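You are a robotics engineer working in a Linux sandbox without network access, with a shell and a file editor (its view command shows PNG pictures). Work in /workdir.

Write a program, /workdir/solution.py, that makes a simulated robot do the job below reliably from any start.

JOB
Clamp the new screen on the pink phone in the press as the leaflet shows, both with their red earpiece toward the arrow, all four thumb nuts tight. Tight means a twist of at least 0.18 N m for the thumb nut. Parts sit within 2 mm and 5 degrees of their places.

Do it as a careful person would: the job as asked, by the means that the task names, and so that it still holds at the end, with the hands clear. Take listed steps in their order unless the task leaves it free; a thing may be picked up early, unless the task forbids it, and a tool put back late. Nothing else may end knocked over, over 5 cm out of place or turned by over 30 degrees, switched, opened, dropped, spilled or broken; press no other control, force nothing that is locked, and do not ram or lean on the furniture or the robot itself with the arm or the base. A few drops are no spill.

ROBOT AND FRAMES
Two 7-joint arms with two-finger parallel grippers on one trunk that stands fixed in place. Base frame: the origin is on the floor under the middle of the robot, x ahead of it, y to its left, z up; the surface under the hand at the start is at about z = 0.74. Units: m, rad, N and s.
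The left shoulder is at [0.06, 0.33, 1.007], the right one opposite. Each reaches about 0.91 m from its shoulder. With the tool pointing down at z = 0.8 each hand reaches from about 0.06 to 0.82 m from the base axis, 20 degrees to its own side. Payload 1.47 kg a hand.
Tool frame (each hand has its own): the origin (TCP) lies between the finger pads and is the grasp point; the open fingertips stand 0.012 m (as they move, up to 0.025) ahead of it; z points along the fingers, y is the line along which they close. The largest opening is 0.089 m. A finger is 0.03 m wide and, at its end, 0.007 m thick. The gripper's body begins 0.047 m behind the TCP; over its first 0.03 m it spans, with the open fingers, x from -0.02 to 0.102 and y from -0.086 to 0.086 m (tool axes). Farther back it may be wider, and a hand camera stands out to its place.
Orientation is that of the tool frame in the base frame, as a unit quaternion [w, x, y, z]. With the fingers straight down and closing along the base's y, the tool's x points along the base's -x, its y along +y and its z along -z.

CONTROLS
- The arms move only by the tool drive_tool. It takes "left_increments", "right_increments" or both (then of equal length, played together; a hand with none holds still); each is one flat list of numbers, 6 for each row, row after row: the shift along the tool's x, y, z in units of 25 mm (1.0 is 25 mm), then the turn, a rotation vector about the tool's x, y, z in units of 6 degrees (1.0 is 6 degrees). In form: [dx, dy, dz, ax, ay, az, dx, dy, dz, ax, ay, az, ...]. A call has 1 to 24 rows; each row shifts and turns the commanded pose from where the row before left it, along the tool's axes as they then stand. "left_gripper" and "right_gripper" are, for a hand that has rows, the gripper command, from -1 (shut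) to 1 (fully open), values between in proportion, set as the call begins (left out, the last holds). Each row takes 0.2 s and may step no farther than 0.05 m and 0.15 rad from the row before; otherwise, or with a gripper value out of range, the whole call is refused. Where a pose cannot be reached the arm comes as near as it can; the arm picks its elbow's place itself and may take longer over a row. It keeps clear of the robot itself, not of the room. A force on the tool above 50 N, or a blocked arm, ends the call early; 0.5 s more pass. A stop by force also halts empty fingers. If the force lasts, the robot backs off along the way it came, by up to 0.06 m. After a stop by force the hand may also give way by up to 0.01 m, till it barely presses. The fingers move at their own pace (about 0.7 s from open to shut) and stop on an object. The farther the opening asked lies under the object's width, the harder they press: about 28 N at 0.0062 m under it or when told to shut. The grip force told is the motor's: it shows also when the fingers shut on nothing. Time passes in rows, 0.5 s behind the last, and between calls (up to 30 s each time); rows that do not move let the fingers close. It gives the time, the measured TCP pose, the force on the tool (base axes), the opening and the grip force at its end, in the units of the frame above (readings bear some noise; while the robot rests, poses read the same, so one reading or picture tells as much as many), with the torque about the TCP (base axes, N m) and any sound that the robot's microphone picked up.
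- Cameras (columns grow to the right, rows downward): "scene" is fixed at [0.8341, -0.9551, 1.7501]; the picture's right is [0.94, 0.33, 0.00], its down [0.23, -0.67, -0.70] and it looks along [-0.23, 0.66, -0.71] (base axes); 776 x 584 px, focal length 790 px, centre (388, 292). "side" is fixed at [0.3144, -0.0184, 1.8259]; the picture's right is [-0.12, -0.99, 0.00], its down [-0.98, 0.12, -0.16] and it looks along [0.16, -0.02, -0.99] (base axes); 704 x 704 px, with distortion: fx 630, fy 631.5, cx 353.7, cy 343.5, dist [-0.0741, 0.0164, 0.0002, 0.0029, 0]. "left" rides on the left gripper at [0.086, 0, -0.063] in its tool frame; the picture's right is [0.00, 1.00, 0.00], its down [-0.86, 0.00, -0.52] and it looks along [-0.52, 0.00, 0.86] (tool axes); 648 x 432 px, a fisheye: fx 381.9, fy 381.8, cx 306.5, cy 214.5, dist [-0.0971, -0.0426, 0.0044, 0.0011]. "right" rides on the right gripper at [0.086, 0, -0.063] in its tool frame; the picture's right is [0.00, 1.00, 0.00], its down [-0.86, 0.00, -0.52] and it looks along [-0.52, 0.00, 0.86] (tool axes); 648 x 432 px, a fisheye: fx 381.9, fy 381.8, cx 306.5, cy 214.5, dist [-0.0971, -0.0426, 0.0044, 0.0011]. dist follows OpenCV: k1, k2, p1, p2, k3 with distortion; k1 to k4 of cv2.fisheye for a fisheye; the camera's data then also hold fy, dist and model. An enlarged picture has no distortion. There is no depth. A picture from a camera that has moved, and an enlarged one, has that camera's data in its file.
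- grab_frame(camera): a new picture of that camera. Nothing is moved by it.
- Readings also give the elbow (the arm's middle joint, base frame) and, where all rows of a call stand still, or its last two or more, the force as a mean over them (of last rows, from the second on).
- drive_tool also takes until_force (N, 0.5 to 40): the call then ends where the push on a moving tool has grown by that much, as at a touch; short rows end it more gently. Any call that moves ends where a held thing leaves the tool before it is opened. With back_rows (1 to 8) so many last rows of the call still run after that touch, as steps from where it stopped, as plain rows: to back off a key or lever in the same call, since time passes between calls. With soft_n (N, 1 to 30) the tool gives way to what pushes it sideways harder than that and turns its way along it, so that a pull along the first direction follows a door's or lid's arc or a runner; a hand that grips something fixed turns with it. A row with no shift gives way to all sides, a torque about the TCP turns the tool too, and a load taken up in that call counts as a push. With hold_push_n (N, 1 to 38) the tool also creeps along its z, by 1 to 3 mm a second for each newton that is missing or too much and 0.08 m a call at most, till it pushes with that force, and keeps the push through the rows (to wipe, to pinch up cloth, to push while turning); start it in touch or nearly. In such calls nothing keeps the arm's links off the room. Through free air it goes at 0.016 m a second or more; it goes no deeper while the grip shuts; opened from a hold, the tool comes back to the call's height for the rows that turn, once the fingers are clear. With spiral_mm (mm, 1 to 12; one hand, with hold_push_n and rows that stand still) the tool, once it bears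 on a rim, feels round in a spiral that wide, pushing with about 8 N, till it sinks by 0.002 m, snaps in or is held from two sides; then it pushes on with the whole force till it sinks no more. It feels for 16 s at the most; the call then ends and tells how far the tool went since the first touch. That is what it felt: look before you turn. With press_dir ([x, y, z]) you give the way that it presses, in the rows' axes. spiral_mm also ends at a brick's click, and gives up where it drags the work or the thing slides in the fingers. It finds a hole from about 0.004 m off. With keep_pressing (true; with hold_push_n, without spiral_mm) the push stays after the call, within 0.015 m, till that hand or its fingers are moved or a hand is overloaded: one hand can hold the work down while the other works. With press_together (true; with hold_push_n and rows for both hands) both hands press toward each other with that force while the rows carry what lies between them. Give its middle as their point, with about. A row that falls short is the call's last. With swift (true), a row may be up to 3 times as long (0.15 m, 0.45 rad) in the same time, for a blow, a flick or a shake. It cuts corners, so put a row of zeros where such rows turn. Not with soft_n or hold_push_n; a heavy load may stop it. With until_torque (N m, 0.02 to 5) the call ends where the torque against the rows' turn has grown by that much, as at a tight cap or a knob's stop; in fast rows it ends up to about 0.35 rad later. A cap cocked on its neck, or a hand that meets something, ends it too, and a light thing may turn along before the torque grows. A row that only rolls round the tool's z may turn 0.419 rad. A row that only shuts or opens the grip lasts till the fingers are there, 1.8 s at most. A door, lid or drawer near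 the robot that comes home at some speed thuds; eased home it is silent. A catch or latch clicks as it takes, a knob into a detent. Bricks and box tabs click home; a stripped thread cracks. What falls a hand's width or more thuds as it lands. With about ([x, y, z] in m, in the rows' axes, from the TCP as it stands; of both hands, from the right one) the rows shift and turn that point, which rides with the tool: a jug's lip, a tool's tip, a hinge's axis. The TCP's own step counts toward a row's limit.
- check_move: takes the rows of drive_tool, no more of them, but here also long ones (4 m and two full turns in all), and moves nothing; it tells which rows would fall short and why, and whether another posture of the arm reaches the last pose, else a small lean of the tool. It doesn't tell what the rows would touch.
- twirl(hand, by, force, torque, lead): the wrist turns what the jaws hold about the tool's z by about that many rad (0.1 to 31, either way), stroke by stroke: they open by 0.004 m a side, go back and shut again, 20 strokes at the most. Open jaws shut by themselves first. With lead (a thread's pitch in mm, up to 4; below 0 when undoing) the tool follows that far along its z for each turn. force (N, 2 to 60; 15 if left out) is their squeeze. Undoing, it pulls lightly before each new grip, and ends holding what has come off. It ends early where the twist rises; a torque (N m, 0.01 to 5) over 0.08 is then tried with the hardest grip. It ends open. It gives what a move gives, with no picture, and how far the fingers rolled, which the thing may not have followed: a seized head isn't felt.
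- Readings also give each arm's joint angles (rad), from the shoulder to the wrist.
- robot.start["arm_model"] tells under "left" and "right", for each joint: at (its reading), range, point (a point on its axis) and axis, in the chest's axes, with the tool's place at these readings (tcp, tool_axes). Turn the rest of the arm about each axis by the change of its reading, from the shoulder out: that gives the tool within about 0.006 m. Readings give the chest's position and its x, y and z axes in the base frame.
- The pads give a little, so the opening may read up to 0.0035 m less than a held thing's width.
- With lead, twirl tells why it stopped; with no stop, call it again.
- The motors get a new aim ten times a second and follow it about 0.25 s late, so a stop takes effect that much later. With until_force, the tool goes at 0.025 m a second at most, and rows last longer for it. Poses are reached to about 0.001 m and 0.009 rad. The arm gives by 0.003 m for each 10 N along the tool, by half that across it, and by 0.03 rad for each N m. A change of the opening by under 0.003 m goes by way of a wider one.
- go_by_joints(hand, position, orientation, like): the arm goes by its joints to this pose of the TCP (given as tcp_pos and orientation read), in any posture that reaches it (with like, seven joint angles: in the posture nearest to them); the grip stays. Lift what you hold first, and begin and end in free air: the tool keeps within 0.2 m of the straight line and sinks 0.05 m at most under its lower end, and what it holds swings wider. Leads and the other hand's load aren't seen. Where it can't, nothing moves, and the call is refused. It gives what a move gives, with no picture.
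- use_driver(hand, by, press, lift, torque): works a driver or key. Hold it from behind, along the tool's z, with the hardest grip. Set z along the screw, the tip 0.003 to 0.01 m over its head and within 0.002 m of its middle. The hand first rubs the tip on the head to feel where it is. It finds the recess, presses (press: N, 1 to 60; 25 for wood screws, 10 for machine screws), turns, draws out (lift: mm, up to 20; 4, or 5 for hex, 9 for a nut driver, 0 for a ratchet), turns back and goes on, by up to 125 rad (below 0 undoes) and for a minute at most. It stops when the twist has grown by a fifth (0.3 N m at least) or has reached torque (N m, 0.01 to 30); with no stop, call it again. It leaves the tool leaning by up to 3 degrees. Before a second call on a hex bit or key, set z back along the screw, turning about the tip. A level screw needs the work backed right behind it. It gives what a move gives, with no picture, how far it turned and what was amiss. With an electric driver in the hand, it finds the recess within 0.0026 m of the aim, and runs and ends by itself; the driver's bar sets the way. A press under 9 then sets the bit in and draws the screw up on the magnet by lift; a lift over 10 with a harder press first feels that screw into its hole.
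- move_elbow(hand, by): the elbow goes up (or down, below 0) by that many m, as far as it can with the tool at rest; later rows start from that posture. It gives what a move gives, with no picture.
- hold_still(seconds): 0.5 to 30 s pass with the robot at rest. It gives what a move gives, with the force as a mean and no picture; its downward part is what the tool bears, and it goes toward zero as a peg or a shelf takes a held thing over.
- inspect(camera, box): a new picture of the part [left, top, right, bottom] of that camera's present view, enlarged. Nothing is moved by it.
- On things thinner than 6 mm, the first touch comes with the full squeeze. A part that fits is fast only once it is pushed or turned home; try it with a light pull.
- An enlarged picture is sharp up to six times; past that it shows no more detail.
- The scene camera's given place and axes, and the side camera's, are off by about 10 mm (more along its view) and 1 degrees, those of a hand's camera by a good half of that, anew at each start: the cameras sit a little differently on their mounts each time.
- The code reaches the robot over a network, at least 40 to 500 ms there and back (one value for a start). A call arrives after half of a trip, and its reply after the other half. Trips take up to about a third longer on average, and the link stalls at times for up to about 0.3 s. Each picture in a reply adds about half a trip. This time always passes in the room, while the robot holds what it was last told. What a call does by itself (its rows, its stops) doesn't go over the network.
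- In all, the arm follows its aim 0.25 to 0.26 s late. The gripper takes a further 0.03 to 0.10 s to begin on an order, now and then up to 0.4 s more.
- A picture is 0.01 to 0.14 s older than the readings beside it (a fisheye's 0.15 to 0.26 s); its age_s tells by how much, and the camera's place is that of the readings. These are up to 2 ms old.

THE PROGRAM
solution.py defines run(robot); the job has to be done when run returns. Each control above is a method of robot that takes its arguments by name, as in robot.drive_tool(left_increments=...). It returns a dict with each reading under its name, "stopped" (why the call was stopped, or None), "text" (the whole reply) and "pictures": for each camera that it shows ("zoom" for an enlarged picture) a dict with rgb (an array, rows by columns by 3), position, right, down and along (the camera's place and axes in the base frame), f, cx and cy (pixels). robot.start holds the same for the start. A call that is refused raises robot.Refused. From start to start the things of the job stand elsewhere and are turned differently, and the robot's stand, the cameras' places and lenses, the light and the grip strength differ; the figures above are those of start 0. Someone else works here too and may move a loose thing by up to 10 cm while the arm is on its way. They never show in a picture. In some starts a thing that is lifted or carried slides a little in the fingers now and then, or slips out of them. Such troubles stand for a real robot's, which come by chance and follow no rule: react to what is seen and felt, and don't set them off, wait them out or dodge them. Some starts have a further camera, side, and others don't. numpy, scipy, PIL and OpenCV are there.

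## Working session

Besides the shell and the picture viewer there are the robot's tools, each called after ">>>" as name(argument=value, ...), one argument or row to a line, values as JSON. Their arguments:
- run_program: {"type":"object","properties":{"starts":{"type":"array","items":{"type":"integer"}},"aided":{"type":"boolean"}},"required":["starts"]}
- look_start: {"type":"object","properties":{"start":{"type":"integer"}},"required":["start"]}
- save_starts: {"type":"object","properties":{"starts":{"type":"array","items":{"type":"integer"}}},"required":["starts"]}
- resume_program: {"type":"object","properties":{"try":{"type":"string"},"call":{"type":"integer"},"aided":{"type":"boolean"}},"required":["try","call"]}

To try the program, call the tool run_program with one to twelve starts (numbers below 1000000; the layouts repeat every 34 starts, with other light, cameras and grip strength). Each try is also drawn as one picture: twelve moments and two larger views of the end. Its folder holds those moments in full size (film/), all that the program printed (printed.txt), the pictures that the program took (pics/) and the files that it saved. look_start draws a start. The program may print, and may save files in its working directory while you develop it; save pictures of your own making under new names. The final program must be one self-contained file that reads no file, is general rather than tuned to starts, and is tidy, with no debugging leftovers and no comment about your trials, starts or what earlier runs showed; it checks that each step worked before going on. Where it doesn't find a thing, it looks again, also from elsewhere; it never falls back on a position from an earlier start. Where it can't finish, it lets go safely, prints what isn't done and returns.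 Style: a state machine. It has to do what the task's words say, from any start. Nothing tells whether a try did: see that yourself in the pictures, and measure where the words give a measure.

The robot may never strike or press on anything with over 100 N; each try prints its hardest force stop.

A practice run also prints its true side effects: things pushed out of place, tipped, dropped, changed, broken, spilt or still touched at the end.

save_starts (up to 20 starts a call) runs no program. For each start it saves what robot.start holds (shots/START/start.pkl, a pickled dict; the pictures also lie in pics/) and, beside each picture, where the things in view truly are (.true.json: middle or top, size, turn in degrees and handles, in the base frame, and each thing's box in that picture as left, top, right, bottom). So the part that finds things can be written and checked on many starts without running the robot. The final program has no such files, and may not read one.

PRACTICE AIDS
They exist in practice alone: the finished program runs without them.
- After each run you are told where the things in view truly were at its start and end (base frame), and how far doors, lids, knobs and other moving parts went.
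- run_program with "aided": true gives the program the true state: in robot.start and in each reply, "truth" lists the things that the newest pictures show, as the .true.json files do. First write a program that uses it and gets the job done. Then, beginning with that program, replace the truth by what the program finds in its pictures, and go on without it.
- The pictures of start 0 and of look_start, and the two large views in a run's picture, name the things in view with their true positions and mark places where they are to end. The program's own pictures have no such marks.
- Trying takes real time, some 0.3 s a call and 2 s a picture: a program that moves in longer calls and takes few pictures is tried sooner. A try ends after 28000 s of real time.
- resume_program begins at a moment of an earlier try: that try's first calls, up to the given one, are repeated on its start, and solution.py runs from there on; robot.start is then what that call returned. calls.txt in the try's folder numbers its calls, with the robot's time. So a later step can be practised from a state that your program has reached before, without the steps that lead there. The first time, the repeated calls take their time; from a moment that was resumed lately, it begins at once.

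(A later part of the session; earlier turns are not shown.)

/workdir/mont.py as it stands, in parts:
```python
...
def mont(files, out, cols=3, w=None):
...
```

>>> run_program(
  starts=[17,18,19,20,21,22,23,24,25,26,27,28],
)

```text
start 17: the program ran to its end; ended at 1405 s after 537 calls; force stops 0; side effects: none; picture: runs/025_start17/film.png
truly, at the start (base frame, m): green silicone pad middle [0.592, 0.296, 0.755], turned -102.0 degrees; open pink phone middle [0.682, 0.279, 0.757], turned -97.0 degrees; new screen middle [0.501, 0.314, 0.754], turned -102.0 degrees; yellow foam pad middle [0.529, -0.141, 0.757], turned -88.0 degrees; pressure plate middle [0.809, -0.24, 0.76], turned -19.0 degrees; thumb nut middle [0.766, -0.35, 0.747], turned 50.0 degrees; thumb nut middle [0.72, 0.127, 0.747], turned 63.0 degrees; thumb nut middle [0.417, -0.087, 0.747], turned 179.0 degrees; thumb nut middle [0.449, 0.017, 0.747], turned -93.0 degrees; long parts board middle [0.592, 0.296, 0.746], turned -101.0 degrees; square parts board middle [0.614, -0.182, 0.746], turned -91.0 degrees
truly, at the end (base frame, m): green silicone pad middle [0.58, 0.095, 0.754], turned 90.0 degrees; open pink phone middle [0.581, 0.095, 0.761], turned -90.0 degrees; new screen middle [0.58, 0.095, 0.766], turned -90.0 degrees; yellow foam pad middle [0.58, 0.095, 0.772], turned -90.0 degrees; pressure plate middle [0.58, 0.094, 0.793], turned 90.0 degrees; thumb nut middle [0.624, 0.147, 0.791], turned 137.0 degrees; thumb nut middle [0.536, 0.147, 0.791], turned 76.0 degrees; thumb nut middle [0.624, 0.043, 0.791], turned -121.0 degrees; thumb nut middle [0.536, 0.043, 0.791], turned -17.0 degrees; long parts board middle [0.592, 0.296, 0.746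], turned -101.0 degrees; narrow parts board middle [0.595, 0.79, 0.746], turned -90.0 degrees; square parts board middle [0.614, -0.182, 0.746], turned -91.0 degrees
the green silicone pad is in place
the pink phone is in place
the new screen is in place
the yellow foam pad is in place
the pressure plate is in place
the thumb nut is in place
the thumb nut is in place
the thumb nut is in place
the thumb nut is in place
thumb nut 1 holds 0.29 N m
thumb nut 2 holds 0.34 N m
thumb nut 3 holds 0.39 N m
thumb nut 4 holds 0.33 N m
the screen is clamped

start 18: the program ran to its end; ended at 1426 s after 569 calls; force stops 0; side effects: none; picture: runs/025_start18/film.png
truly, at the start (base frame, m): green silicone pad middle [0.562, 0.367, 0.755], turned -79.0 degrees; open pink phone middle [0.652, 0.386, 0.757], turned -74.0 degrees; new screen middle [0.472, 0.348, 0.754], turned -79.0 degrees; yellow foam pad middle [0.515, -0.135, 0.757], turned -88.0 degrees; pressure plate middle [0.677, -0.124, 0.77], turned -109.0 degrees; thumb nut middle [0.379, -0.339, 0.747], turned 169.0 degrees; thumb nut middle [0.442, 0.007, 0.747], turned -138.0 degrees; thumb nut middle [0.361, -0.148, 0.747], turned -99.0 degrees; thumb nut middle [0.601, -0.386, 0.747], turned -90.0 degrees; square parts board middle [0.6, -0.175, 0.746], turned -90.0 degrees; long parts board middle [0.562, 0.367, 0.746], turned -78.0 degrees
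truly, at the end (base frame, m): green silicone pad middle [0.58, 0.095, 0.754], turned -90.0 degrees; open pink phone middle [0.581, 0.095, 0.761], turned -90.0 degrees; new screen middle [0.581, 0.095, 0.766], turned -90.0 degrees; yellow foam pad middle [0.58, 0.095, 0.772], turned -90.0 degrees; pressure plate middle [0.581, 0.096, 0.793], turned -90.0 degrees; thumb nut middle [0.536, 0.043, 0.791], turned -123.0 degrees; thumb nut middle [0.536, 0.147, 0.791], turned -106.0 degrees; thumb nut middle [0.624, 0.043, 0.791], turned -16.0 degrees; thumb nut middle [0.624, 0.147, 0.791], turned 12.0 degrees; long parts board middle [0.562, 0.367, 0.746], turned -78.0 degrees; earpiece middle [0.564, 0.728, 0.756], turned -91.0 degrees; fingerprint reader middle [0.626, 0.728, 0.755], turned -92.0 degrees; selfie camera middle [0.688, 0.728, 0.756], turned -91.0 degrees; narrow parts board middle [0.595, 0.79, 0.746], turned -90.0 degrees; square parts board middle [0.6, -0.175, 0.746], turned -90.0 degrees
the green silicone pad is in place
the pink phone is in place
the new screen is in place
the yellow foam pad is in place
the pressure plate is in place
SEAT: the thumb nut is not in the fingers
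the thumb nut is in place
the thumb nut is in place
the thumb nut is in place
the thumb nut is in place
thumb nut 1 holds 0.35 N m
thumb nut 2 holds 0.33 N m
thumb nut 3 holds 0.28 N m
thumb nut 4 holds 0.34 N m
the screen is clamped

start 19: the program ran to its end; ended at 1742 s after 633 calls; force stops 0; side effects: none; picture: runs/025_start19/film.png
truly, at the start (base frame, m): green silicone pad middle [0.62, 0.365, 0.755], turned -111.0 degrees; open pink phone middle [0.707, 0.334, 0.757], turned -106.0 degrees; new screen middle [0.534, 0.396, 0.754], turned -111.0 degrees; yellow foam pad middle [0.627, -0.081, 0.757], turned -87.0 degrees; pressure plate middle [0.549, 0.11, 0.763], turned -164.0 degrees; thumb nut middle [0.499, -0.003, 0.747], turned 92.0 degrees; thumb nut middle [0.55, -0.096, 0.747], turned -167.0 degrees; thumb nut middle [0.773, -0.315, 0.747], turned 54.0 degrees; thumb nut middle [0.588, -0.214, 0.753], turned -150.0 degrees; long parts board middle [0.62, 0.365, 0.746], turned -109.0 degrees
truly, at the end (base frame, m): green silicone pad middle [0.68, 0.145, 0.754], turned 90.0 degrees; open pink phone middle [0.68, 0.145, 0.761], turned -90.0 degrees; new screen middle [0.68, 0.145, 0.766], turned -90.0 degrees; yellow foam pad middle [0.68, 0.145, 0.772], turned -90.0 degrees; pressure plate middle [0.68, 0.145, 0.793], turned -90.0 degrees; thumb nut middle [0.724, 0.093, 0.791], turned 150.0 degrees; thumb nut middle [0.724, 0.197, 0.791], turned -110.0 degrees; thumb nut middle [0.636, 0.197, 0.791], turned 113.0 degrees; thumb nut middle [0.636, 0.093, 0.791], turned -117.0 degrees; long parts board middle [0.62, 0.365, 0.746], turned -109.0 degrees; headphone jack middle [0.602, 0.778, 0.756],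 turned -91.0 degrees; earpiece middle [0.664, 0.778, 0.756], turned -91.0 degrees; fingerprint reader middle [0.726, 0.778, 0.755], turned -92.0 degrees; narrow parts board middle [0.695, 0.84, 0.746], turned -90.0 degrees; leaflet middle [0.907, 0.255, 0.873], turned -92.0 degrees
the green silicone pad is in place
the pink phone is in place
the new screen is in place
SEAT: the yellow foam pad is not in the fingers
the yellow foam pad is in place
the pressure plate is in place
the thumb nut is in place
the thumb nut is in place
GRASP: the thumb nut has been moved
the thumb nut is in place
the thumb nut is in place
thumb nut 1 holds 0.34 N m
thumb nut 2 holds 0.32 N m
thumb nut 3 holds 0.38 N m
thumb nut 4 holds 0.32 N m
the screen is clamped

start 20: the program ran to its end; ended at 1437 s after 564 calls; force stops 0; side effects: none; picture: runs/025_start20/film.png
truly, at the start (base frame, m): green silicone pad middle [0.565, 0.348, 0.755], turned -107.0 degrees; open pink phone middle [0.653, 0.323, 0.757], turned -102.0 degrees; new screen middle [0.476, 0.372, 0.754], turned -107.0 degrees; yellow foam pad middle [0.474, -0.048, 0.757], turned -97.0 degrees; pressure plate middle [0.399, 0.134, 0.757], turned 34.0 degrees; thumb nut middle [0.79, -0.194, 0.747], turned -84.0 degrees; thumb nut middle [0.675, -0.197, 0.75], turned -31.0 degrees; thumb nut middle [0.574, -0.289, 0.747], turned 117.0 degrees; thumb nut middle [0.555, -0.069, 0.753], turned 11.0 degrees; square parts board middle [0.551, -0.101, 0.746], turned -99.0 degrees; long parts board middle [0.565, 0.348, 0.746], turned -105.0 degrees
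truly, at the end (base frame, m): green silicone pad middle [0.58, 0.145, 0.754], turned 89.0 degrees; open pink phone middle [0.58, 0.145, 0.761], turned -89.0 degrees; new screen middle [0.58, 0.145, 0.766], turned -90.0 degrees; yellow foam pad middle [0.581, 0.145, 0.772], turned -90.0 degrees; pressure plate middle [0.58, 0.145, 0.793], turned 90.0 degrees; thumb nut middle [0.536, 0.093, 0.791], turned -30.0 degrees; thumb nut middle [0.624, 0.197, 0.791], turned 60.0 degrees; thumb nut middle [0.536, 0.197, 0.791], turned 164.0 degrees; thumb nut middle [0.624, 0.093, 0.791], turned 85.0 degrees; long parts board middle [0.565, 0.348, 0.746], turned -105.0 degrees; earpiece middle [0.564, 0.778, 0.756], turned -91.0 degrees; headphone jack middle [0.502, 0.778, 0.756], turned -91.0 degrees; fingerprint reader middle [0.626, 0.778, 0.755], turned -92.0 degrees; selfie camera middle [0.688, 0.778, 0.756], turned -91.0 degrees; narrow parts board middle [0.595, 0.84, 0.746], turned -90.0 degrees
the green silicone pad is in place
the pink phone is in place
the new screen is in place
the yellow foam pad is in place
the pressure plate is in place
the thumb nut is in place
the thumb nut is in place
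the thumb nut is in place
the thumb nut is in place
thumb nut 1 holds 0.28 N m
thumb nut 2 holds 0.34 N m
thumb nut 3 holds 0.40 N m
thumb nut 4 holds 0.35 N m
the screen is clamped

start 21: the program ran to its end; ended at 1353 s after 547 calls; force stops 0; side effects: none; picture: runs/025_start21/film.png
truly, at the start (base frame, m): green silicone pad middle [0.591, 0.231, 0.755], turned -91.0 degrees; open pink phone middle [0.683, 0.233, 0.757], turned -85.0 degrees; new screen middle [0.499, 0.23, 0.754], turned -91.0 degrees; yellow foam pad middle [0.427, -0.257, 0.757], turned -84.0 degrees; pressure plate middle [0.439, -0.054, 0.763], turned -34.0 degrees; thumb nut middle [0.826, -0.411, 0.747], turned -93.0 degrees; thumb nut middle [0.545, -0.389, 0.753], turned -119.0 degrees; thumb nut middle [0.706, -0.433, 0.747], turned -29.0 degrees; thumb nut middle [0.665, -0.082, 0.747], turned -129.0 degrees; long parts board middle [0.591, 0.231, 0.746], turned -89.0 degrees; square parts board middle [0.514, -0.292, 0.746], turned -86.0 degrees
truly, at the end (base frame, m): green silicone pad middle [0.58, -0.005, 0.754], turned -90.0 degrees; open pink phone middle [0.58, -0.005, 0.761], turned -90.0 degrees; new screen middle [0.58, -0.005, 0.766], turned -90.0 degrees; yellow foam pad middle [0.58, -0.006, 0.772], turned -90.0 degrees; pressure plate middle [0.58, -0.005, 0.793], turned -90.0 degrees; thumb nut middle [0.536, -0.057, 0.791], turned -13.0 degrees; thumb nut middle [0.624, -0.057, 0.791], turned -63.0 degrees; thumb nut middle [0.624, 0.047, 0.791], turned 90.0 degrees; thumb nut middle [0.536, 0.047, 0.791], turned -47.0 degrees; earpiece middle [0.564, 0.628, 0.756], turned -91.0 degrees; headphone jack middle [0.502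, 0.628, 0.756], turned -91.0 degrees; fingerprint reader middle [0.626, 0.628, 0.755], turned -92.0 degrees; selfie camera middle [0.688, 0.628, 0.756], turned -91.0 degrees; narrow parts board middle [0.595, 0.69, 0.746], turned -90.0 degrees; square parts board middle [0.514, -0.292, 0.746], turned -86.0 degrees; long parts board middle [0.591, 0.231, 0.746], turned -89.0 degrees
the green silicone pad is in place
the pink phone is in place
the new screen is in place
the yellow foam pad is in place
the pressure plate is in place
the thumb nut is in place
the thumb nut is in place
the thumb nut is in place
the thumb nut is in place
thumb nut 1 holds 0.32 N m
thumb nut 2 holds 0.31 N m
thumb nut 3 holds 0.35 N m
thumb nut 4 holds 0.40 N m
the screen is clamped

start 22: the program ran to its end; ended at 1477 s after 568 calls; force stops 0; side effects: none; picture: runs/025_start22/film.png
truly, at the start (base frame, m): green silicone pad middle [0.55, 0.197, 0.755], turned -116.0 degrees; open pink phone middle [0.633, 0.159, 0.757], turned -110.0 degrees; new screen middle [0.466, 0.235, 0.754], turned -116.0 degrees; yellow foam pad middle [0.515, -0.285, 0.757], turned -88.0 degrees; pressure plate middle [0.448, -0.124, 0.757], turned 84.0 degrees; thumb nut middle [0.738, -0.317, 0.75], turned 18.0 degrees; thumb nut middle [0.447, -0.493, 0.747], turned -104.0 degrees; thumb nut middle [0.323, -0.33, 0.747], turned 73.0 degrees; thumb nut middle [0.863, -0.299, 0.747], turned 91.0 degrees; square parts board middle [0.6, -0.325, 0.746], turned -90.0 degrees; long parts board middle [0.55, 0.197, 0.746], turned -114.0 degrees
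truly, at the end (base frame, m): green silicone pad middle [0.58, -0.055, 0.754], turned 90.0 degrees; open pink phone middle [0.58, -0.055, 0.761], turned -90.0 degrees; new screen middle [0.58, -0.055, 0.766], turned -90.0 degrees; yellow foam pad middle [0.58, -0.055, 0.772], turned -90.0 degrees; pressure plate middle [0.58, -0.056, 0.793], turned 90.0 degrees; thumb nut middle [0.536, -0.003, 0.791], turned 11.0 degrees; thumb nut middle [0.624, -0.003, 0.791], turned -25.0 degrees; thumb nut middle [0.624, -0.107, 0.791], turned 91.0 degrees; thumb nut middle [0.536, -0.107, 0.791], turned -71.0 degrees; earpiece middle [0.564, 0.578, 0.756], turned -91.0 degrees; headphone jack middle [0.502, 0.578, 0.756], turned -91.0 degrees; fingerprint reader middle [0.626, 0.578, 0.755], turned -92.0 degrees; selfie camera middle [0.688, 0.578, 0.756], turned -91.0 degrees; narrow parts board middle [0.595, 0.64, 0.746], turned -90.0 degrees; square parts board middle [0.6, -0.325, 0.746], turned -90.0 degrees; long parts board middle [0.55, 0.197, 0.746], turned -114.0 degrees
the green silicone pad is in place
the pink phone is in place
the new screen is in place
the yellow foam pad is in place
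the pressure plate is in place
the thumb nut is in place
the thumb nut is in place
the thumb nut is in place
the thumb nut is in place
thumb nut 1 holds 0.30 N m
thumb nut 2 holds 0.37 N m
thumb nut 3 holds 0.33 N m
thumb nut 4 holds 0.34 N m
the screen is clamped

start 23: the program ran to its end; ended at 1464 s after 532 calls; force stops 0; side effects: none; picture: runs/025_start23/film.png
truly, at the start (base frame, m): green silicone pad middle [0.62, 0.253, 0.755], turned -74.0 degrees; open pink phone middle [0.707, 0.28, 0.757], turned -69.0 degrees; new screen middle [0.532, 0.225, 0.754], turned -74.0 degrees; yellow foam pad middle [0.565, -0.235, 0.757], turned -88.0 degrees; pressure plate middle [0.728, -0.11, 0.767], turned 113.0 degrees; thumb nut middle [0.669, -0.305, 0.753], turned 133.0 degrees; thumb nut middle [0.529, -0.101, 0.747], turned 51.0 degrees; thumb nut middle [0.827, -0.411, 0.747], turned -60.0 degrees; thumb nut middle [0.452, -0.304, 0.747], turned 75.0 degrees; long parts board middle [0.62, 0.253, 0.746], turned -73.0 degrees
truly, at the end (base frame, m): green silicone pad middle [0.63, -0.005, 0.754], turned -90.0 degrees; open pink phone middle [0.63, -0.005, 0.761], turned -90.0 degrees; new screen middle [0.63, -0.006, 0.766], turned -90.0 degrees; yellow foam pad middle [0.63, -0.006, 0.772], turned -90.0 degrees; pressure plate middle [0.629, -0.006, 0.793], turned 90.0 degrees; thumb nut middle [0.674, 0.047, 0.791], turned -133.0 degrees; thumb nut middle [0.674, -0.057, 0.791], turned 56.0 degrees; thumb nut middle [0.586, -0.057, 0.791], turned -17.0 degrees; thumb nut middle [0.586, 0.047, 0.791], turned 135.0 degrees; headphone jack middle [0.552, 0.628, 0.756], turned -91.0 degrees; narrow parts board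 middle [0.645, 0.69, 0.746], turned -90.0 degrees; square parts board middle [0.65, -0.275, 0.746], turned -90.0 degrees; long parts board middle [0.62, 0.253, 0.746], turned -73.0 degrees
the green silicone pad is in place
the pink phone is in place
the new screen is in place
the yellow foam pad is in place
the pressure plate is in place
the thumb nut is in place
the thumb nut is in place
the thumb nut is in place
the thumb nut is in place
thumb nut 1 holds 0.36 N m
thumb nut 2 holds 0.38 N m
thumb nut 3 holds 0.37 N m
thumb nut 4 holds 0.37 N m
the screen is clamped

start 24: the program ran to its end; ended at 1381 s after 542 calls; force stops 0; side effects: none; picture: runs/025_start24/film.png
truly, at the start (base frame, m): green silicone pad middle [0.575, 0.316, 0.755], turned -105.0 degrees; open pink phone middle [0.664, 0.295, 0.757], turned -100.0 degrees; new screen middle [0.485, 0.338, 0.754], turned -105.0 degrees; yellow foam pad middle [0.442, -0.166, 0.757], turned -95.0 degrees; pressure plate middle [0.633, -0.108, 0.769], turned -99.0 degrees; thumb nut middle [0.514, -0.225, 0.753], turned 23.0 degrees; thumb nut middle [0.646, -0.41, 0.747], turned 139.0 degrees; thumb nut middle [0.441, 0.0, 0.747], turned -76.0 degrees; thumb nut middle [0.521, -0.139, 0.753], turned -167.0 degrees; square parts board middle [0.521, -0.216, 0.746], turned -97.0 degrees; long parts board middle [0.575, 0.316, 0.746], turned -103.0 degrees
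truly, at the end (base frame, m): green silicone pad middle [0.58, 0.045, 0.754], turned 90.0 degrees; open pink phone middle [0.58, 0.045, 0.761], turned -90.0 degrees; new screen middle [0.58, 0.044, 0.766], turned -90.0 degrees; yellow foam pad middle [0.58, 0.045, 0.772], turned -90.0 degrees; pressure plate middle [0.58, 0.044, 0.793], turned -90.0 degrees; thumb nut middle [0.624, -0.007, 0.791], turned 104.0 degrees; thumb nut middle [0.536, -0.007, 0.791], turned -147.0 degrees; thumb nut middle [0.536, 0.097, 0.791], turned -71.0 degrees; thumb nut middle [0.624, 0.097, 0.791], turned -115.0 degrees; earpiece middle [0.564, 0.678, 0.756], turned -91.0 degrees; headphone jack middle [0.502, 0.678, 0.756], turned -91.0 degrees; fingerprint reader middle [0.626, 0.678, 0.755], turned -92.0 degrees; long parts board middle [0.575, 0.316, 0.746], turned -103.0 degrees; narrow parts board middle [0.595, 0.74, 0.746], turned -90.0 degrees; square parts board middle [0.521, -0.216, 0.746], turned -97.0 degrees
the green silicone pad is in place
the pink phone is in place
the new screen is in place
the yellow foam pad is in place
CHECK: the pressure plate does not sit right
the pressure plate is in place
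the thumb nut is in place
the thumb nut is in place
the thumb nut is in place
the thumb nut is in place
thumb nut 1 holds 0.47 N m
thumb nut 2 holds 0.31 N m
thumb nut 3 holds 0.36 N m
thumb nut 4 holds 0.35 N m
the screen is clamped

start 25: the program ran to its end; ended at 1472 s after 552 calls; force stops 0; side effects: none; picture: runs/025_start25/film.png
truly, at the start (base frame, m): green silicone pad middle [0.497, 0.224, 0.755], turned -66.0 degrees; open pink phone middle [0.58, 0.264, 0.757], turned -60.0 degrees; new screen middle [0.414, 0.184, 0.754], turned -66.0 degrees; yellow foam pad middle [0.515, -0.185, 0.757], turned -88.0 degrees; pressure plate middle [0.672, -0.18, 0.77], turned 32.0 degrees; thumb nut middle [0.537, -0.09, 0.748], turned 35.0 degrees; thumb nut middle [0.423, -0.287, 0.747], turned -104.0 degrees; thumb nut middle [0.717, 0.065, 0.747], turned -26.0 degrees; thumb nut middle [0.739, -0.403, 0.747], turned 155.0 degrees; square parts board middle [0.6, -0.225, 0.746], turned -90.0 degrees; long parts board middle [0.497, 0.224, 0.746], turned -64.0 degrees
truly, at the end (base frame, m): green silicone pad middle [0.58, 0.045, 0.754], turned -90.0 degrees; open pink phone middle [0.58, 0.045, 0.761], turned -90.0 degrees; new screen middle [0.58, 0.045, 0.766], turned -90.0 degrees; yellow foam pad middle [0.58, 0.045, 0.772], turned -90.0 degrees; pressure plate middle [0.579, 0.044, 0.793], turned 90.0 degrees; thumb nut middle [0.624, -0.007, 0.791], turned 75.0 degrees; thumb nut middle [0.536, 0.097, 0.791], turned -55.0 degrees; thumb nut middle [0.536, -0.007, 0.791], turned -25.0 degrees; thumb nut middle [0.624, 0.097, 0.791], turned -147.0 degrees; earpiece middle [0.564, 0.678, 0.756], turned -91.0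 degrees; headphone jack middle [0.502, 0.678, 0.756], turned -91.0 degrees; fingerprint reader middle [0.626, 0.678, 0.755], turned -92.0 degrees; selfie camera middle [0.688, 0.678, 0.756], turned -91.0 degrees; narrow parts board middle [0.595, 0.74, 0.746], turned -90.0 degrees; long parts board middle [0.497, 0.224, 0.746], turned -64.0 degrees; square parts board middle [0.6, -0.225, 0.746], turned -90.0 degrees
the green silicone pad is in place
the pink phone is in place
the new screen is in place
SEAT: the yellow foam pad is not in the fingers
the yellow foam pad is in place
the pressure plate is in place
the thumb nut is in place
the thumb nut is in place
SEAT: the thumb nut is not in the fingers
the thumb nut is in place
the thumb nut is in place
thumb nut 1 holds 0.36 N m
thumb nut 2 holds 0.38 N m
thumb nut 3 holds 0.40 N m
thumb nut 4 holds 0.37 N m
the screen is clamped

start 26: the program ran to its end; ended at 1448 s after 605 calls; force stops 0; side effects: none; picture: runs/025_start26/film.png
truly, at the start (base frame, m): green silicone pad middle [0.577, 0.53, 0.755], turned -99.0 degrees; open pink phone middle [0.668, 0.517, 0.757], turned -94.0 degrees; new screen middle [0.486, 0.543, 0.754], turned -99.0 degrees; yellow foam pad middle [0.502, 0.015, 0.757], turned -89.0 degrees; pressure plate middle [0.632, 0.06, 0.77], turned 47.0 degrees; thumb nut middle [0.636, -0.205, 0.747], turned 19.0 degrees; thumb nut middle [0.791, -0.052, 0.747], turned -92.0 degrees; thumb nut middle [0.567, -0.071, 0.753], turned -170.0 degrees; thumb nut middle [0.541, -0.199, 0.747], turned -115.0 degrees; square parts board middle [0.586, -0.027, 0.746], turned -91.0 degrees; long parts board middle [0.577, 0.53, 0.746], turned -98.0 degrees
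truly, at the end (base frame, m): green silicone pad middle [0.58, 0.244, 0.754], turned 90.0 degrees; open pink phone middle [0.58, 0.244, 0.761], turned -90.0 degrees; new screen middle [0.58, 0.245, 0.766], turned -90.0 degrees; yellow foam pad middle [0.58, 0.244, 0.772], turned -90.0 degrees; pressure plate middle [0.581, 0.245, 0.793], turned 90.0 degrees; thumb nut middle [0.536, 0.297, 0.791], turned 96.0 degrees; thumb nut middle [0.624, 0.297, 0.791], turned -17.0 degrees; thumb nut middle [0.624, 0.193, 0.791], turned -138.0 degrees; thumb nut middle [0.536, 0.193, 0.791], turned -34.0 degrees; long parts board middle [0.577, 0.53, 0.746], turned -98.0 degrees; leaflet middle [0.868, 0.276, 0.873], turned -91.0 degrees
the green silicone pad is in place
the pink phone is in place
the new screen is in place
the yellow foam pad is in place
the pressure plate is in place
the thumb nut is in place
the thumb nut is in place
the thumb nut is in place
SEAT: the thumb nut does not go into its place
the thumb nut is in place
thumb nut 1 holds 0.31 N m
thumb nut 2 holds 0.33 N m
thumb nut 3 holds 0.31 N m
thumb nut 4 holds 0.32 N m
the screen is clamped

start 27: the program ran to its end; ended at 1462 s after 604 calls; force stops 0; side effects: none; picture: runs/025_start27/film.png
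truly, at the start (base frame, m): green silicone pad middle [0.586, 0.292, 0.755], turned -71.0 degrees; open pink phone middle [0.672, 0.325, 0.757], turned -66.0 degrees; new screen middle [0.5, 0.26, 0.754], turned -71.0 degrees; yellow foam pad middle [0.565, -0.135, 0.757], turned -88.0 degrees; pressure plate middle [0.702, -0.135, 0.77], turned -87.0 degrees; thumb nut middle [0.71, 0.05, 0.747], turned 73.0 degrees; thumb nut middle [0.457, -0.144, 0.747], turned -125.0 degrees; thumb nut middle [0.883, -0.138, 0.747], turned -46.0 degrees; thumb nut middle [0.704, -0.387, 0.747], turned 46.0 degrees; long parts board middle [0.586, 0.292, 0.746], turned -69.0 degrees
truly, at the end (base frame, m): green silicone pad middle [0.63, 0.095, 0.754], turned -90.0 degrees; open pink phone middle [0.63, 0.095, 0.761], turned -90.0 degrees; new screen middle [0.63, 0.095, 0.766], turned -90.0 degrees; yellow foam pad middle [0.63, 0.095, 0.772], turned -90.0 degrees; pressure plate middle [0.631, 0.095, 0.793], turned -90.0 degrees; thumb nut middle [0.674, 0.147, 0.791], turned 105.0 degrees; thumb nut middle [0.674, 0.043, 0.791], turned -105.0 degrees; thumb nut middle [0.586, 0.043, 0.791], turned 38.0 degrees; thumb nut middle [0.586, 0.147, 0.791], turned 104.0 degrees; long parts board middle [0.586, 0.292, 0.746], turned -69.0 degrees; narrow parts board middle [0.645, 0.79, 0.746], turned -90.0 degrees; square parts board middle [0.65, -0.175, 0.746], turned -90.0 degrees
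the green silicone pad is in place
the pink phone is in place
the new screen is in place
the yellow foam pad is in place
the pressure plate is in place
the thumb nut is in place
the thumb nut is in place
the thumb nut is in place
the thumb nut is in place
thumb nut 1 holds 0.32 N m
thumb nut 2 holds 0.28 N m
thumb nut 3 holds 0.38 N m
thumb nut 4 holds 0.36 N m
the screen is clamped

start 28: the program ran to its end; ended at 1647 s after 583 calls; force stops 0; side effects: none; picture: runs/025_start28/film.png
truly, at the start (base frame, m): green silicone pad middle [0.52, 0.308, 0.755], turned -97.0 degrees; open pink phone middle [0.612, 0.3, 0.757], turned -91.0 degrees; new screen middle [0.428, 0.316, 0.754], turned -97.0 degrees; yellow foam pad middle [0.527, -0.13, 0.757], turned -85.0 degrees; pressure plate middle [0.665, -0.078, 0.77], turned 151.0 degrees; thumb nut middle [0.352, 0.0, 0.747], turned 81.0 degrees; thumb nut middle [0.567, -0.348, 0.747], turned 48.0 degrees; thumb nut middle [0.346, -0.162, 0.747], turned -105.0 degrees; thumb nut middle [0.533, -0.264, 0.753], turned -122.0 degrees; long parts board middle [0.52, 0.308, 0.746], turned -95.0 degrees; square parts board middle [0.613, -0.166, 0.746], turned -87.0 degrees
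truly, at the end (base frame, m): green silicone pad middle [0.58, 0.095, 0.754], turned 90.0 degrees; open pink phone middle [0.581, 0.095, 0.761], turned -90.0 degrees; new screen middle [0.58, 0.095, 0.766], turned -90.0 degrees; yellow foam pad middle [0.58, 0.095, 0.772], turned -90.0 degrees; pressure plate middle [0.58, 0.095, 0.793], turned 90.0 degrees; thumb nut middle [0.624, 0.147, 0.791], turned 151.0 degrees; thumb nut middle [0.624, 0.043, 0.791], turned 167.0 degrees; thumb nut middle [0.536, 0.043, 0.791], turned -98.0 degrees; thumb nut middle [0.536, 0.147, 0.791], turned -53.0 degrees; long parts board middle [0.52, 0.308, 0.746], turned -95.0 degrees; narrow parts board middle [0.595, 0.79, 0.746], turned -90.0 degrees; square parts board middle [0.613, -0.166, 0.746], turned -87.0 degrees
the green silicone pad is in place
the pink phone is in place
the new screen is in place
the yellow foam pad is in place
the pressure plate is in place
the thumb nut is in place
SEAT: the thumb nut is not in the fingers
GRASP: the thumb nut has been moved
the thumb nut is in place
the thumb nut is in place
the thumb nut is in place
thumb nut 1 holds 0.38 N m
thumb nut 2 holds 0.34 N m
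thumb nut 3 holds 0.30 N m
thumb nut 4 holds 0.38 N m
the screen is clamped
```

```bash
cd /workdir; md5sum solution.py; ls runs/025_start24 runs/025_start24/film; ls runs/025_start24/pics | wc -l; ls runs/025_start24/pics | sed -n '90,130p' | tr '\n' ' '; python3 - <<'E'
import cv2, mont
ims=[]
for s in range(17,29):
    im=cv2.imread(f'runs/025_start{s}/film.png')[600:,50:590].copy(); cv2.putText(im,str(s),(5,30),0,1,(0,0,255),2); ims.append(im)
mont.mont(ims,'v/a.png',4,480)
E
```

```text
a3ce3b438b460ac07865a24f0f2a5f90  solution.py
runs/025_start24:
calls.txt
film
film.png
pics
printed.txt
solution.py

runs/025_start24/film:
00_0s.png
01_50s.png
02_79s.png
03_124s.png
04_177s.png
05_223s.png
06_316s.png
07_391s.png
08_727s.png
09_1084s.png
10_1228s.png
11_1381s.png
196
172_zoom.png 175_zoom.json 175_zoom.png 181_zoom.json 181_zoom.png 184_left.json 184_left.png 188_left.json 188_left.png 190_zoom.json 190_zoom.png 195_zoom.json 195_zoom.png 201_zoom.json 201_zoom.png 204_zoom.json 204_zoom.png 211_zoom.json 211_zoom.png 217_zoom.json 217_zoom.png 221_right.json 221_right.png 224_zoom.json 224_zoom.png 229_zoom.json 229_zoom.png 235_zoom.json 235_zoom.png 239_zoom.json 239_zoom.png 243_zoom.json 243_zoom.png 248_zoom.json 248_zoom.png 251_right.json 251_right.png 255_left.json 255_left.png 257_zoom.json 257_zoom.png 
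```

View /workdir/v/a.png

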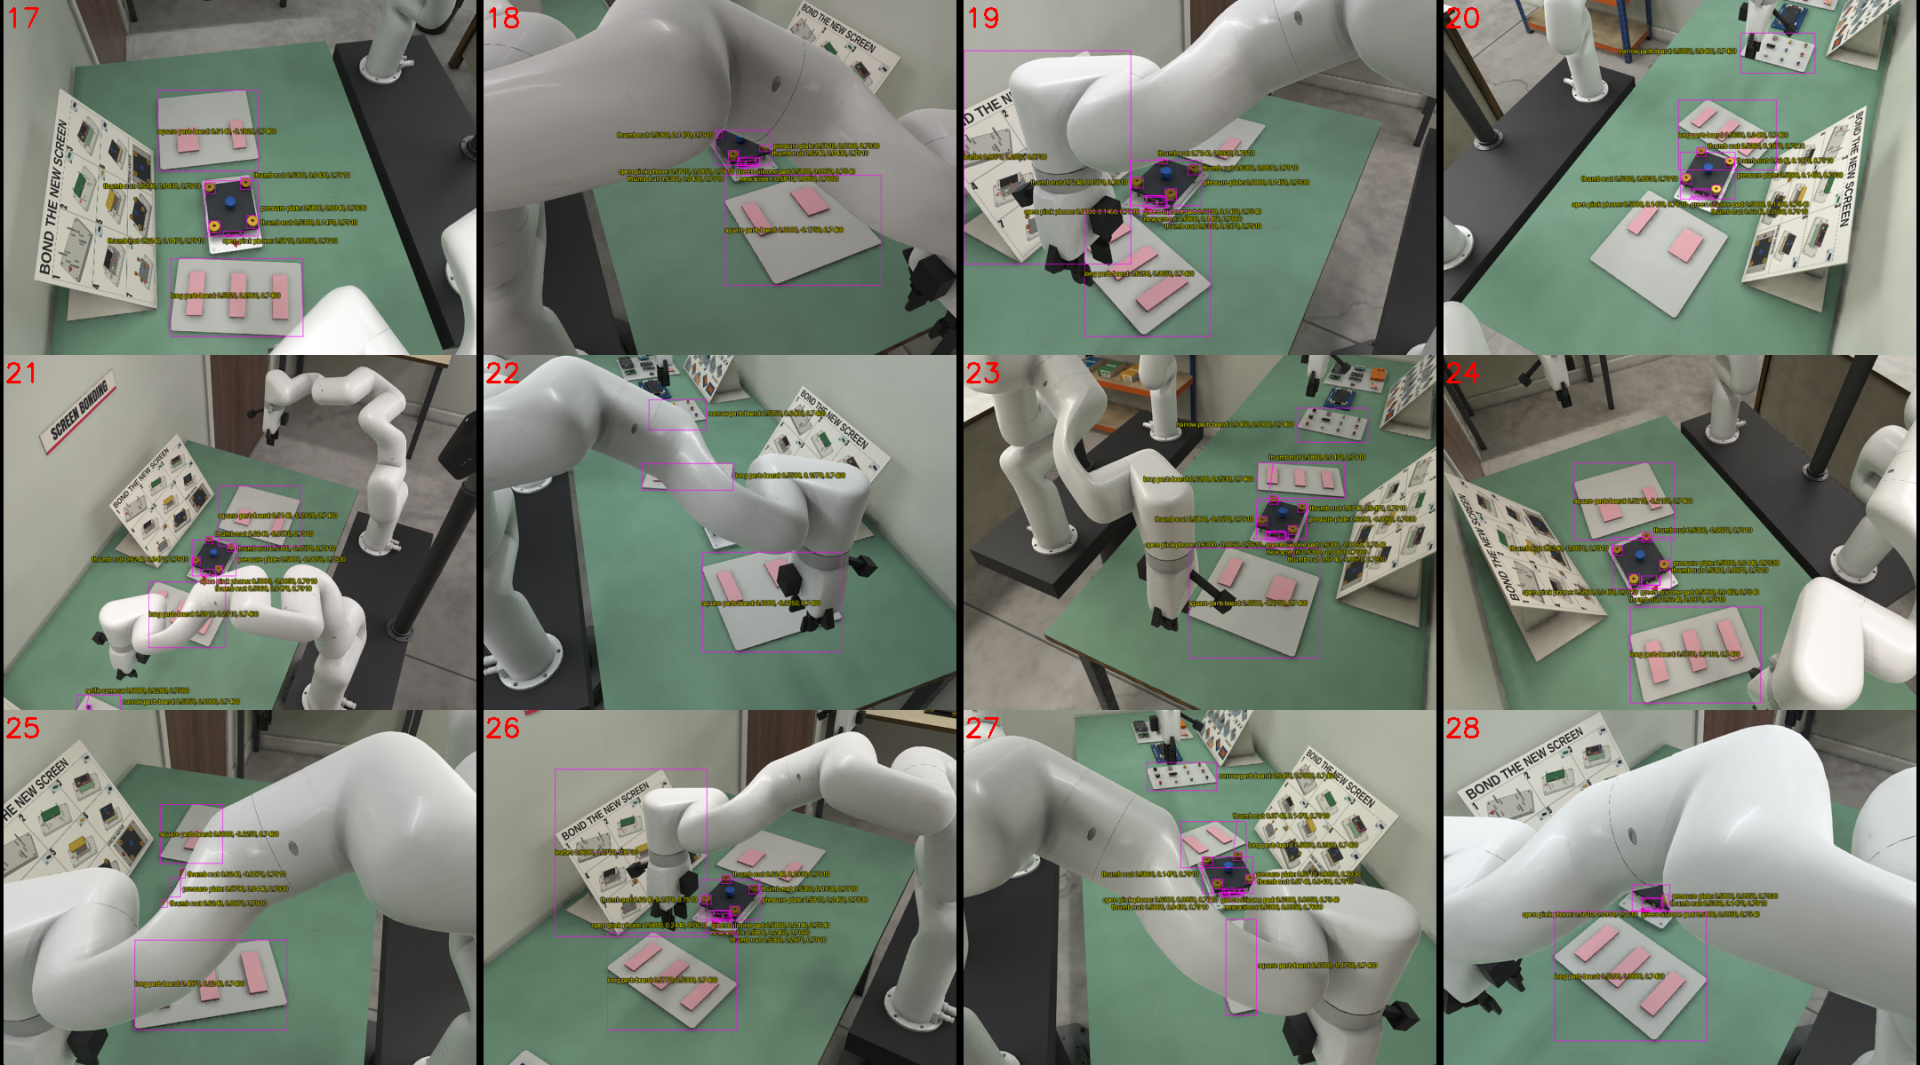

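```bash
cd /workdir; ls runs/025_start26/pics/*.png | xargs -n1 basename | tail -32 | tr '\n' ' '; python3 - <<'E'
import cv2, mont
ims=[]
for n in ('201_zoom','204_zoom','211_zoom','217_zoom','221_right','224_zoom','229_zoom','235_zoom','239_zoom','243_zoom','248_zoom'):
    im=cv2.imread(f'runs/025_start24/pics/{n}.png'); cv2.putText(im,n,(5,30),0,1,(0,0,255),2); ims.append(im)
mont.mont(ims,'v/a.png',4,480)
E
sed -n 195,250p runs/025_start24/calls.txt | awk '{printf "%s:%s:%s ", $1,$2,$4}'
```

```text
337_zoom.png 340_zoom.png 348_zoom.png 369_zoom.png 372_right.png 374_zoom.png 379_zoom.png 385_zoom.png 389_zoom.png 394_zoom.png 418_zoom.png 422_left.png 426_left.png 428_zoom.png 433_zoom.png 441_zoom.png 444_zoom.png 448_zoom.png 452_zoom.png 456_zoom.png 463_zoom.png 472_zoom.png 474_zoom.png 482_left.png 484_zoom.png 489_zoom.png 495_zoom.png 498_zoom.png 506_zoom.png 509_zoom.png 514_zoom.png 534_zoom.png 195:303.0:drive_tool 196:303.8:drive_tool 197:304.9:hold_still 198:304.9:inspect 199:308.3:drive_tool 200:309.0:drive_tool 201:310.0:drive_tool 202:312.0:drive_tool 203:313.1:hold_still 204:313.2:inspect 205:316.4:drive_tool 206:317.5:hold_still 207:317.6:inspect 208:319.6:drive_tool 209:320.4:drive_tool 210:321.5:hold_still 211:321.6:inspect 212:325.2:drive_tool 213:326.2:drive_tool 214:327.6:drive_tool 215:328.6:hold_still 216:328.7:inspect 217:333.6:hold_still 218:333.6:grab_frame 219:339.7:drive_tool 220:343.9:drive_tool 221:345.0:hold_still 222:345.1:grab_frame 223:347.0:hold_still 224:347.1:inspect 225:350.2:drive_tool 226:352.7:drive_tool 227:353.7:hold_still 228:353.8:inspect 229:357.3:drive_tool 230:358.2:drive_tool 231:359.2:drive_tool 232:361.0:drive_tool 233:362.1:hold_still 234:362.1:inspect 235:364.4:drive_tool 236:365.5:hold_still 237:365.6:inspect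 238:367.5:drive_tool 239:368.3:drive_tool 240:369.1:drive_tool 241:369.9:drive_tool 242:370.6:drive_tool 243:371.4:drive_tool 244:372.2:drive_tool 245:373.3:hold_still 246:373.4:inspect 247:377.0:drive_tool 248:378.0:drive_tool 249:379.4:drive_tool 250:380.4:hold_still 
```

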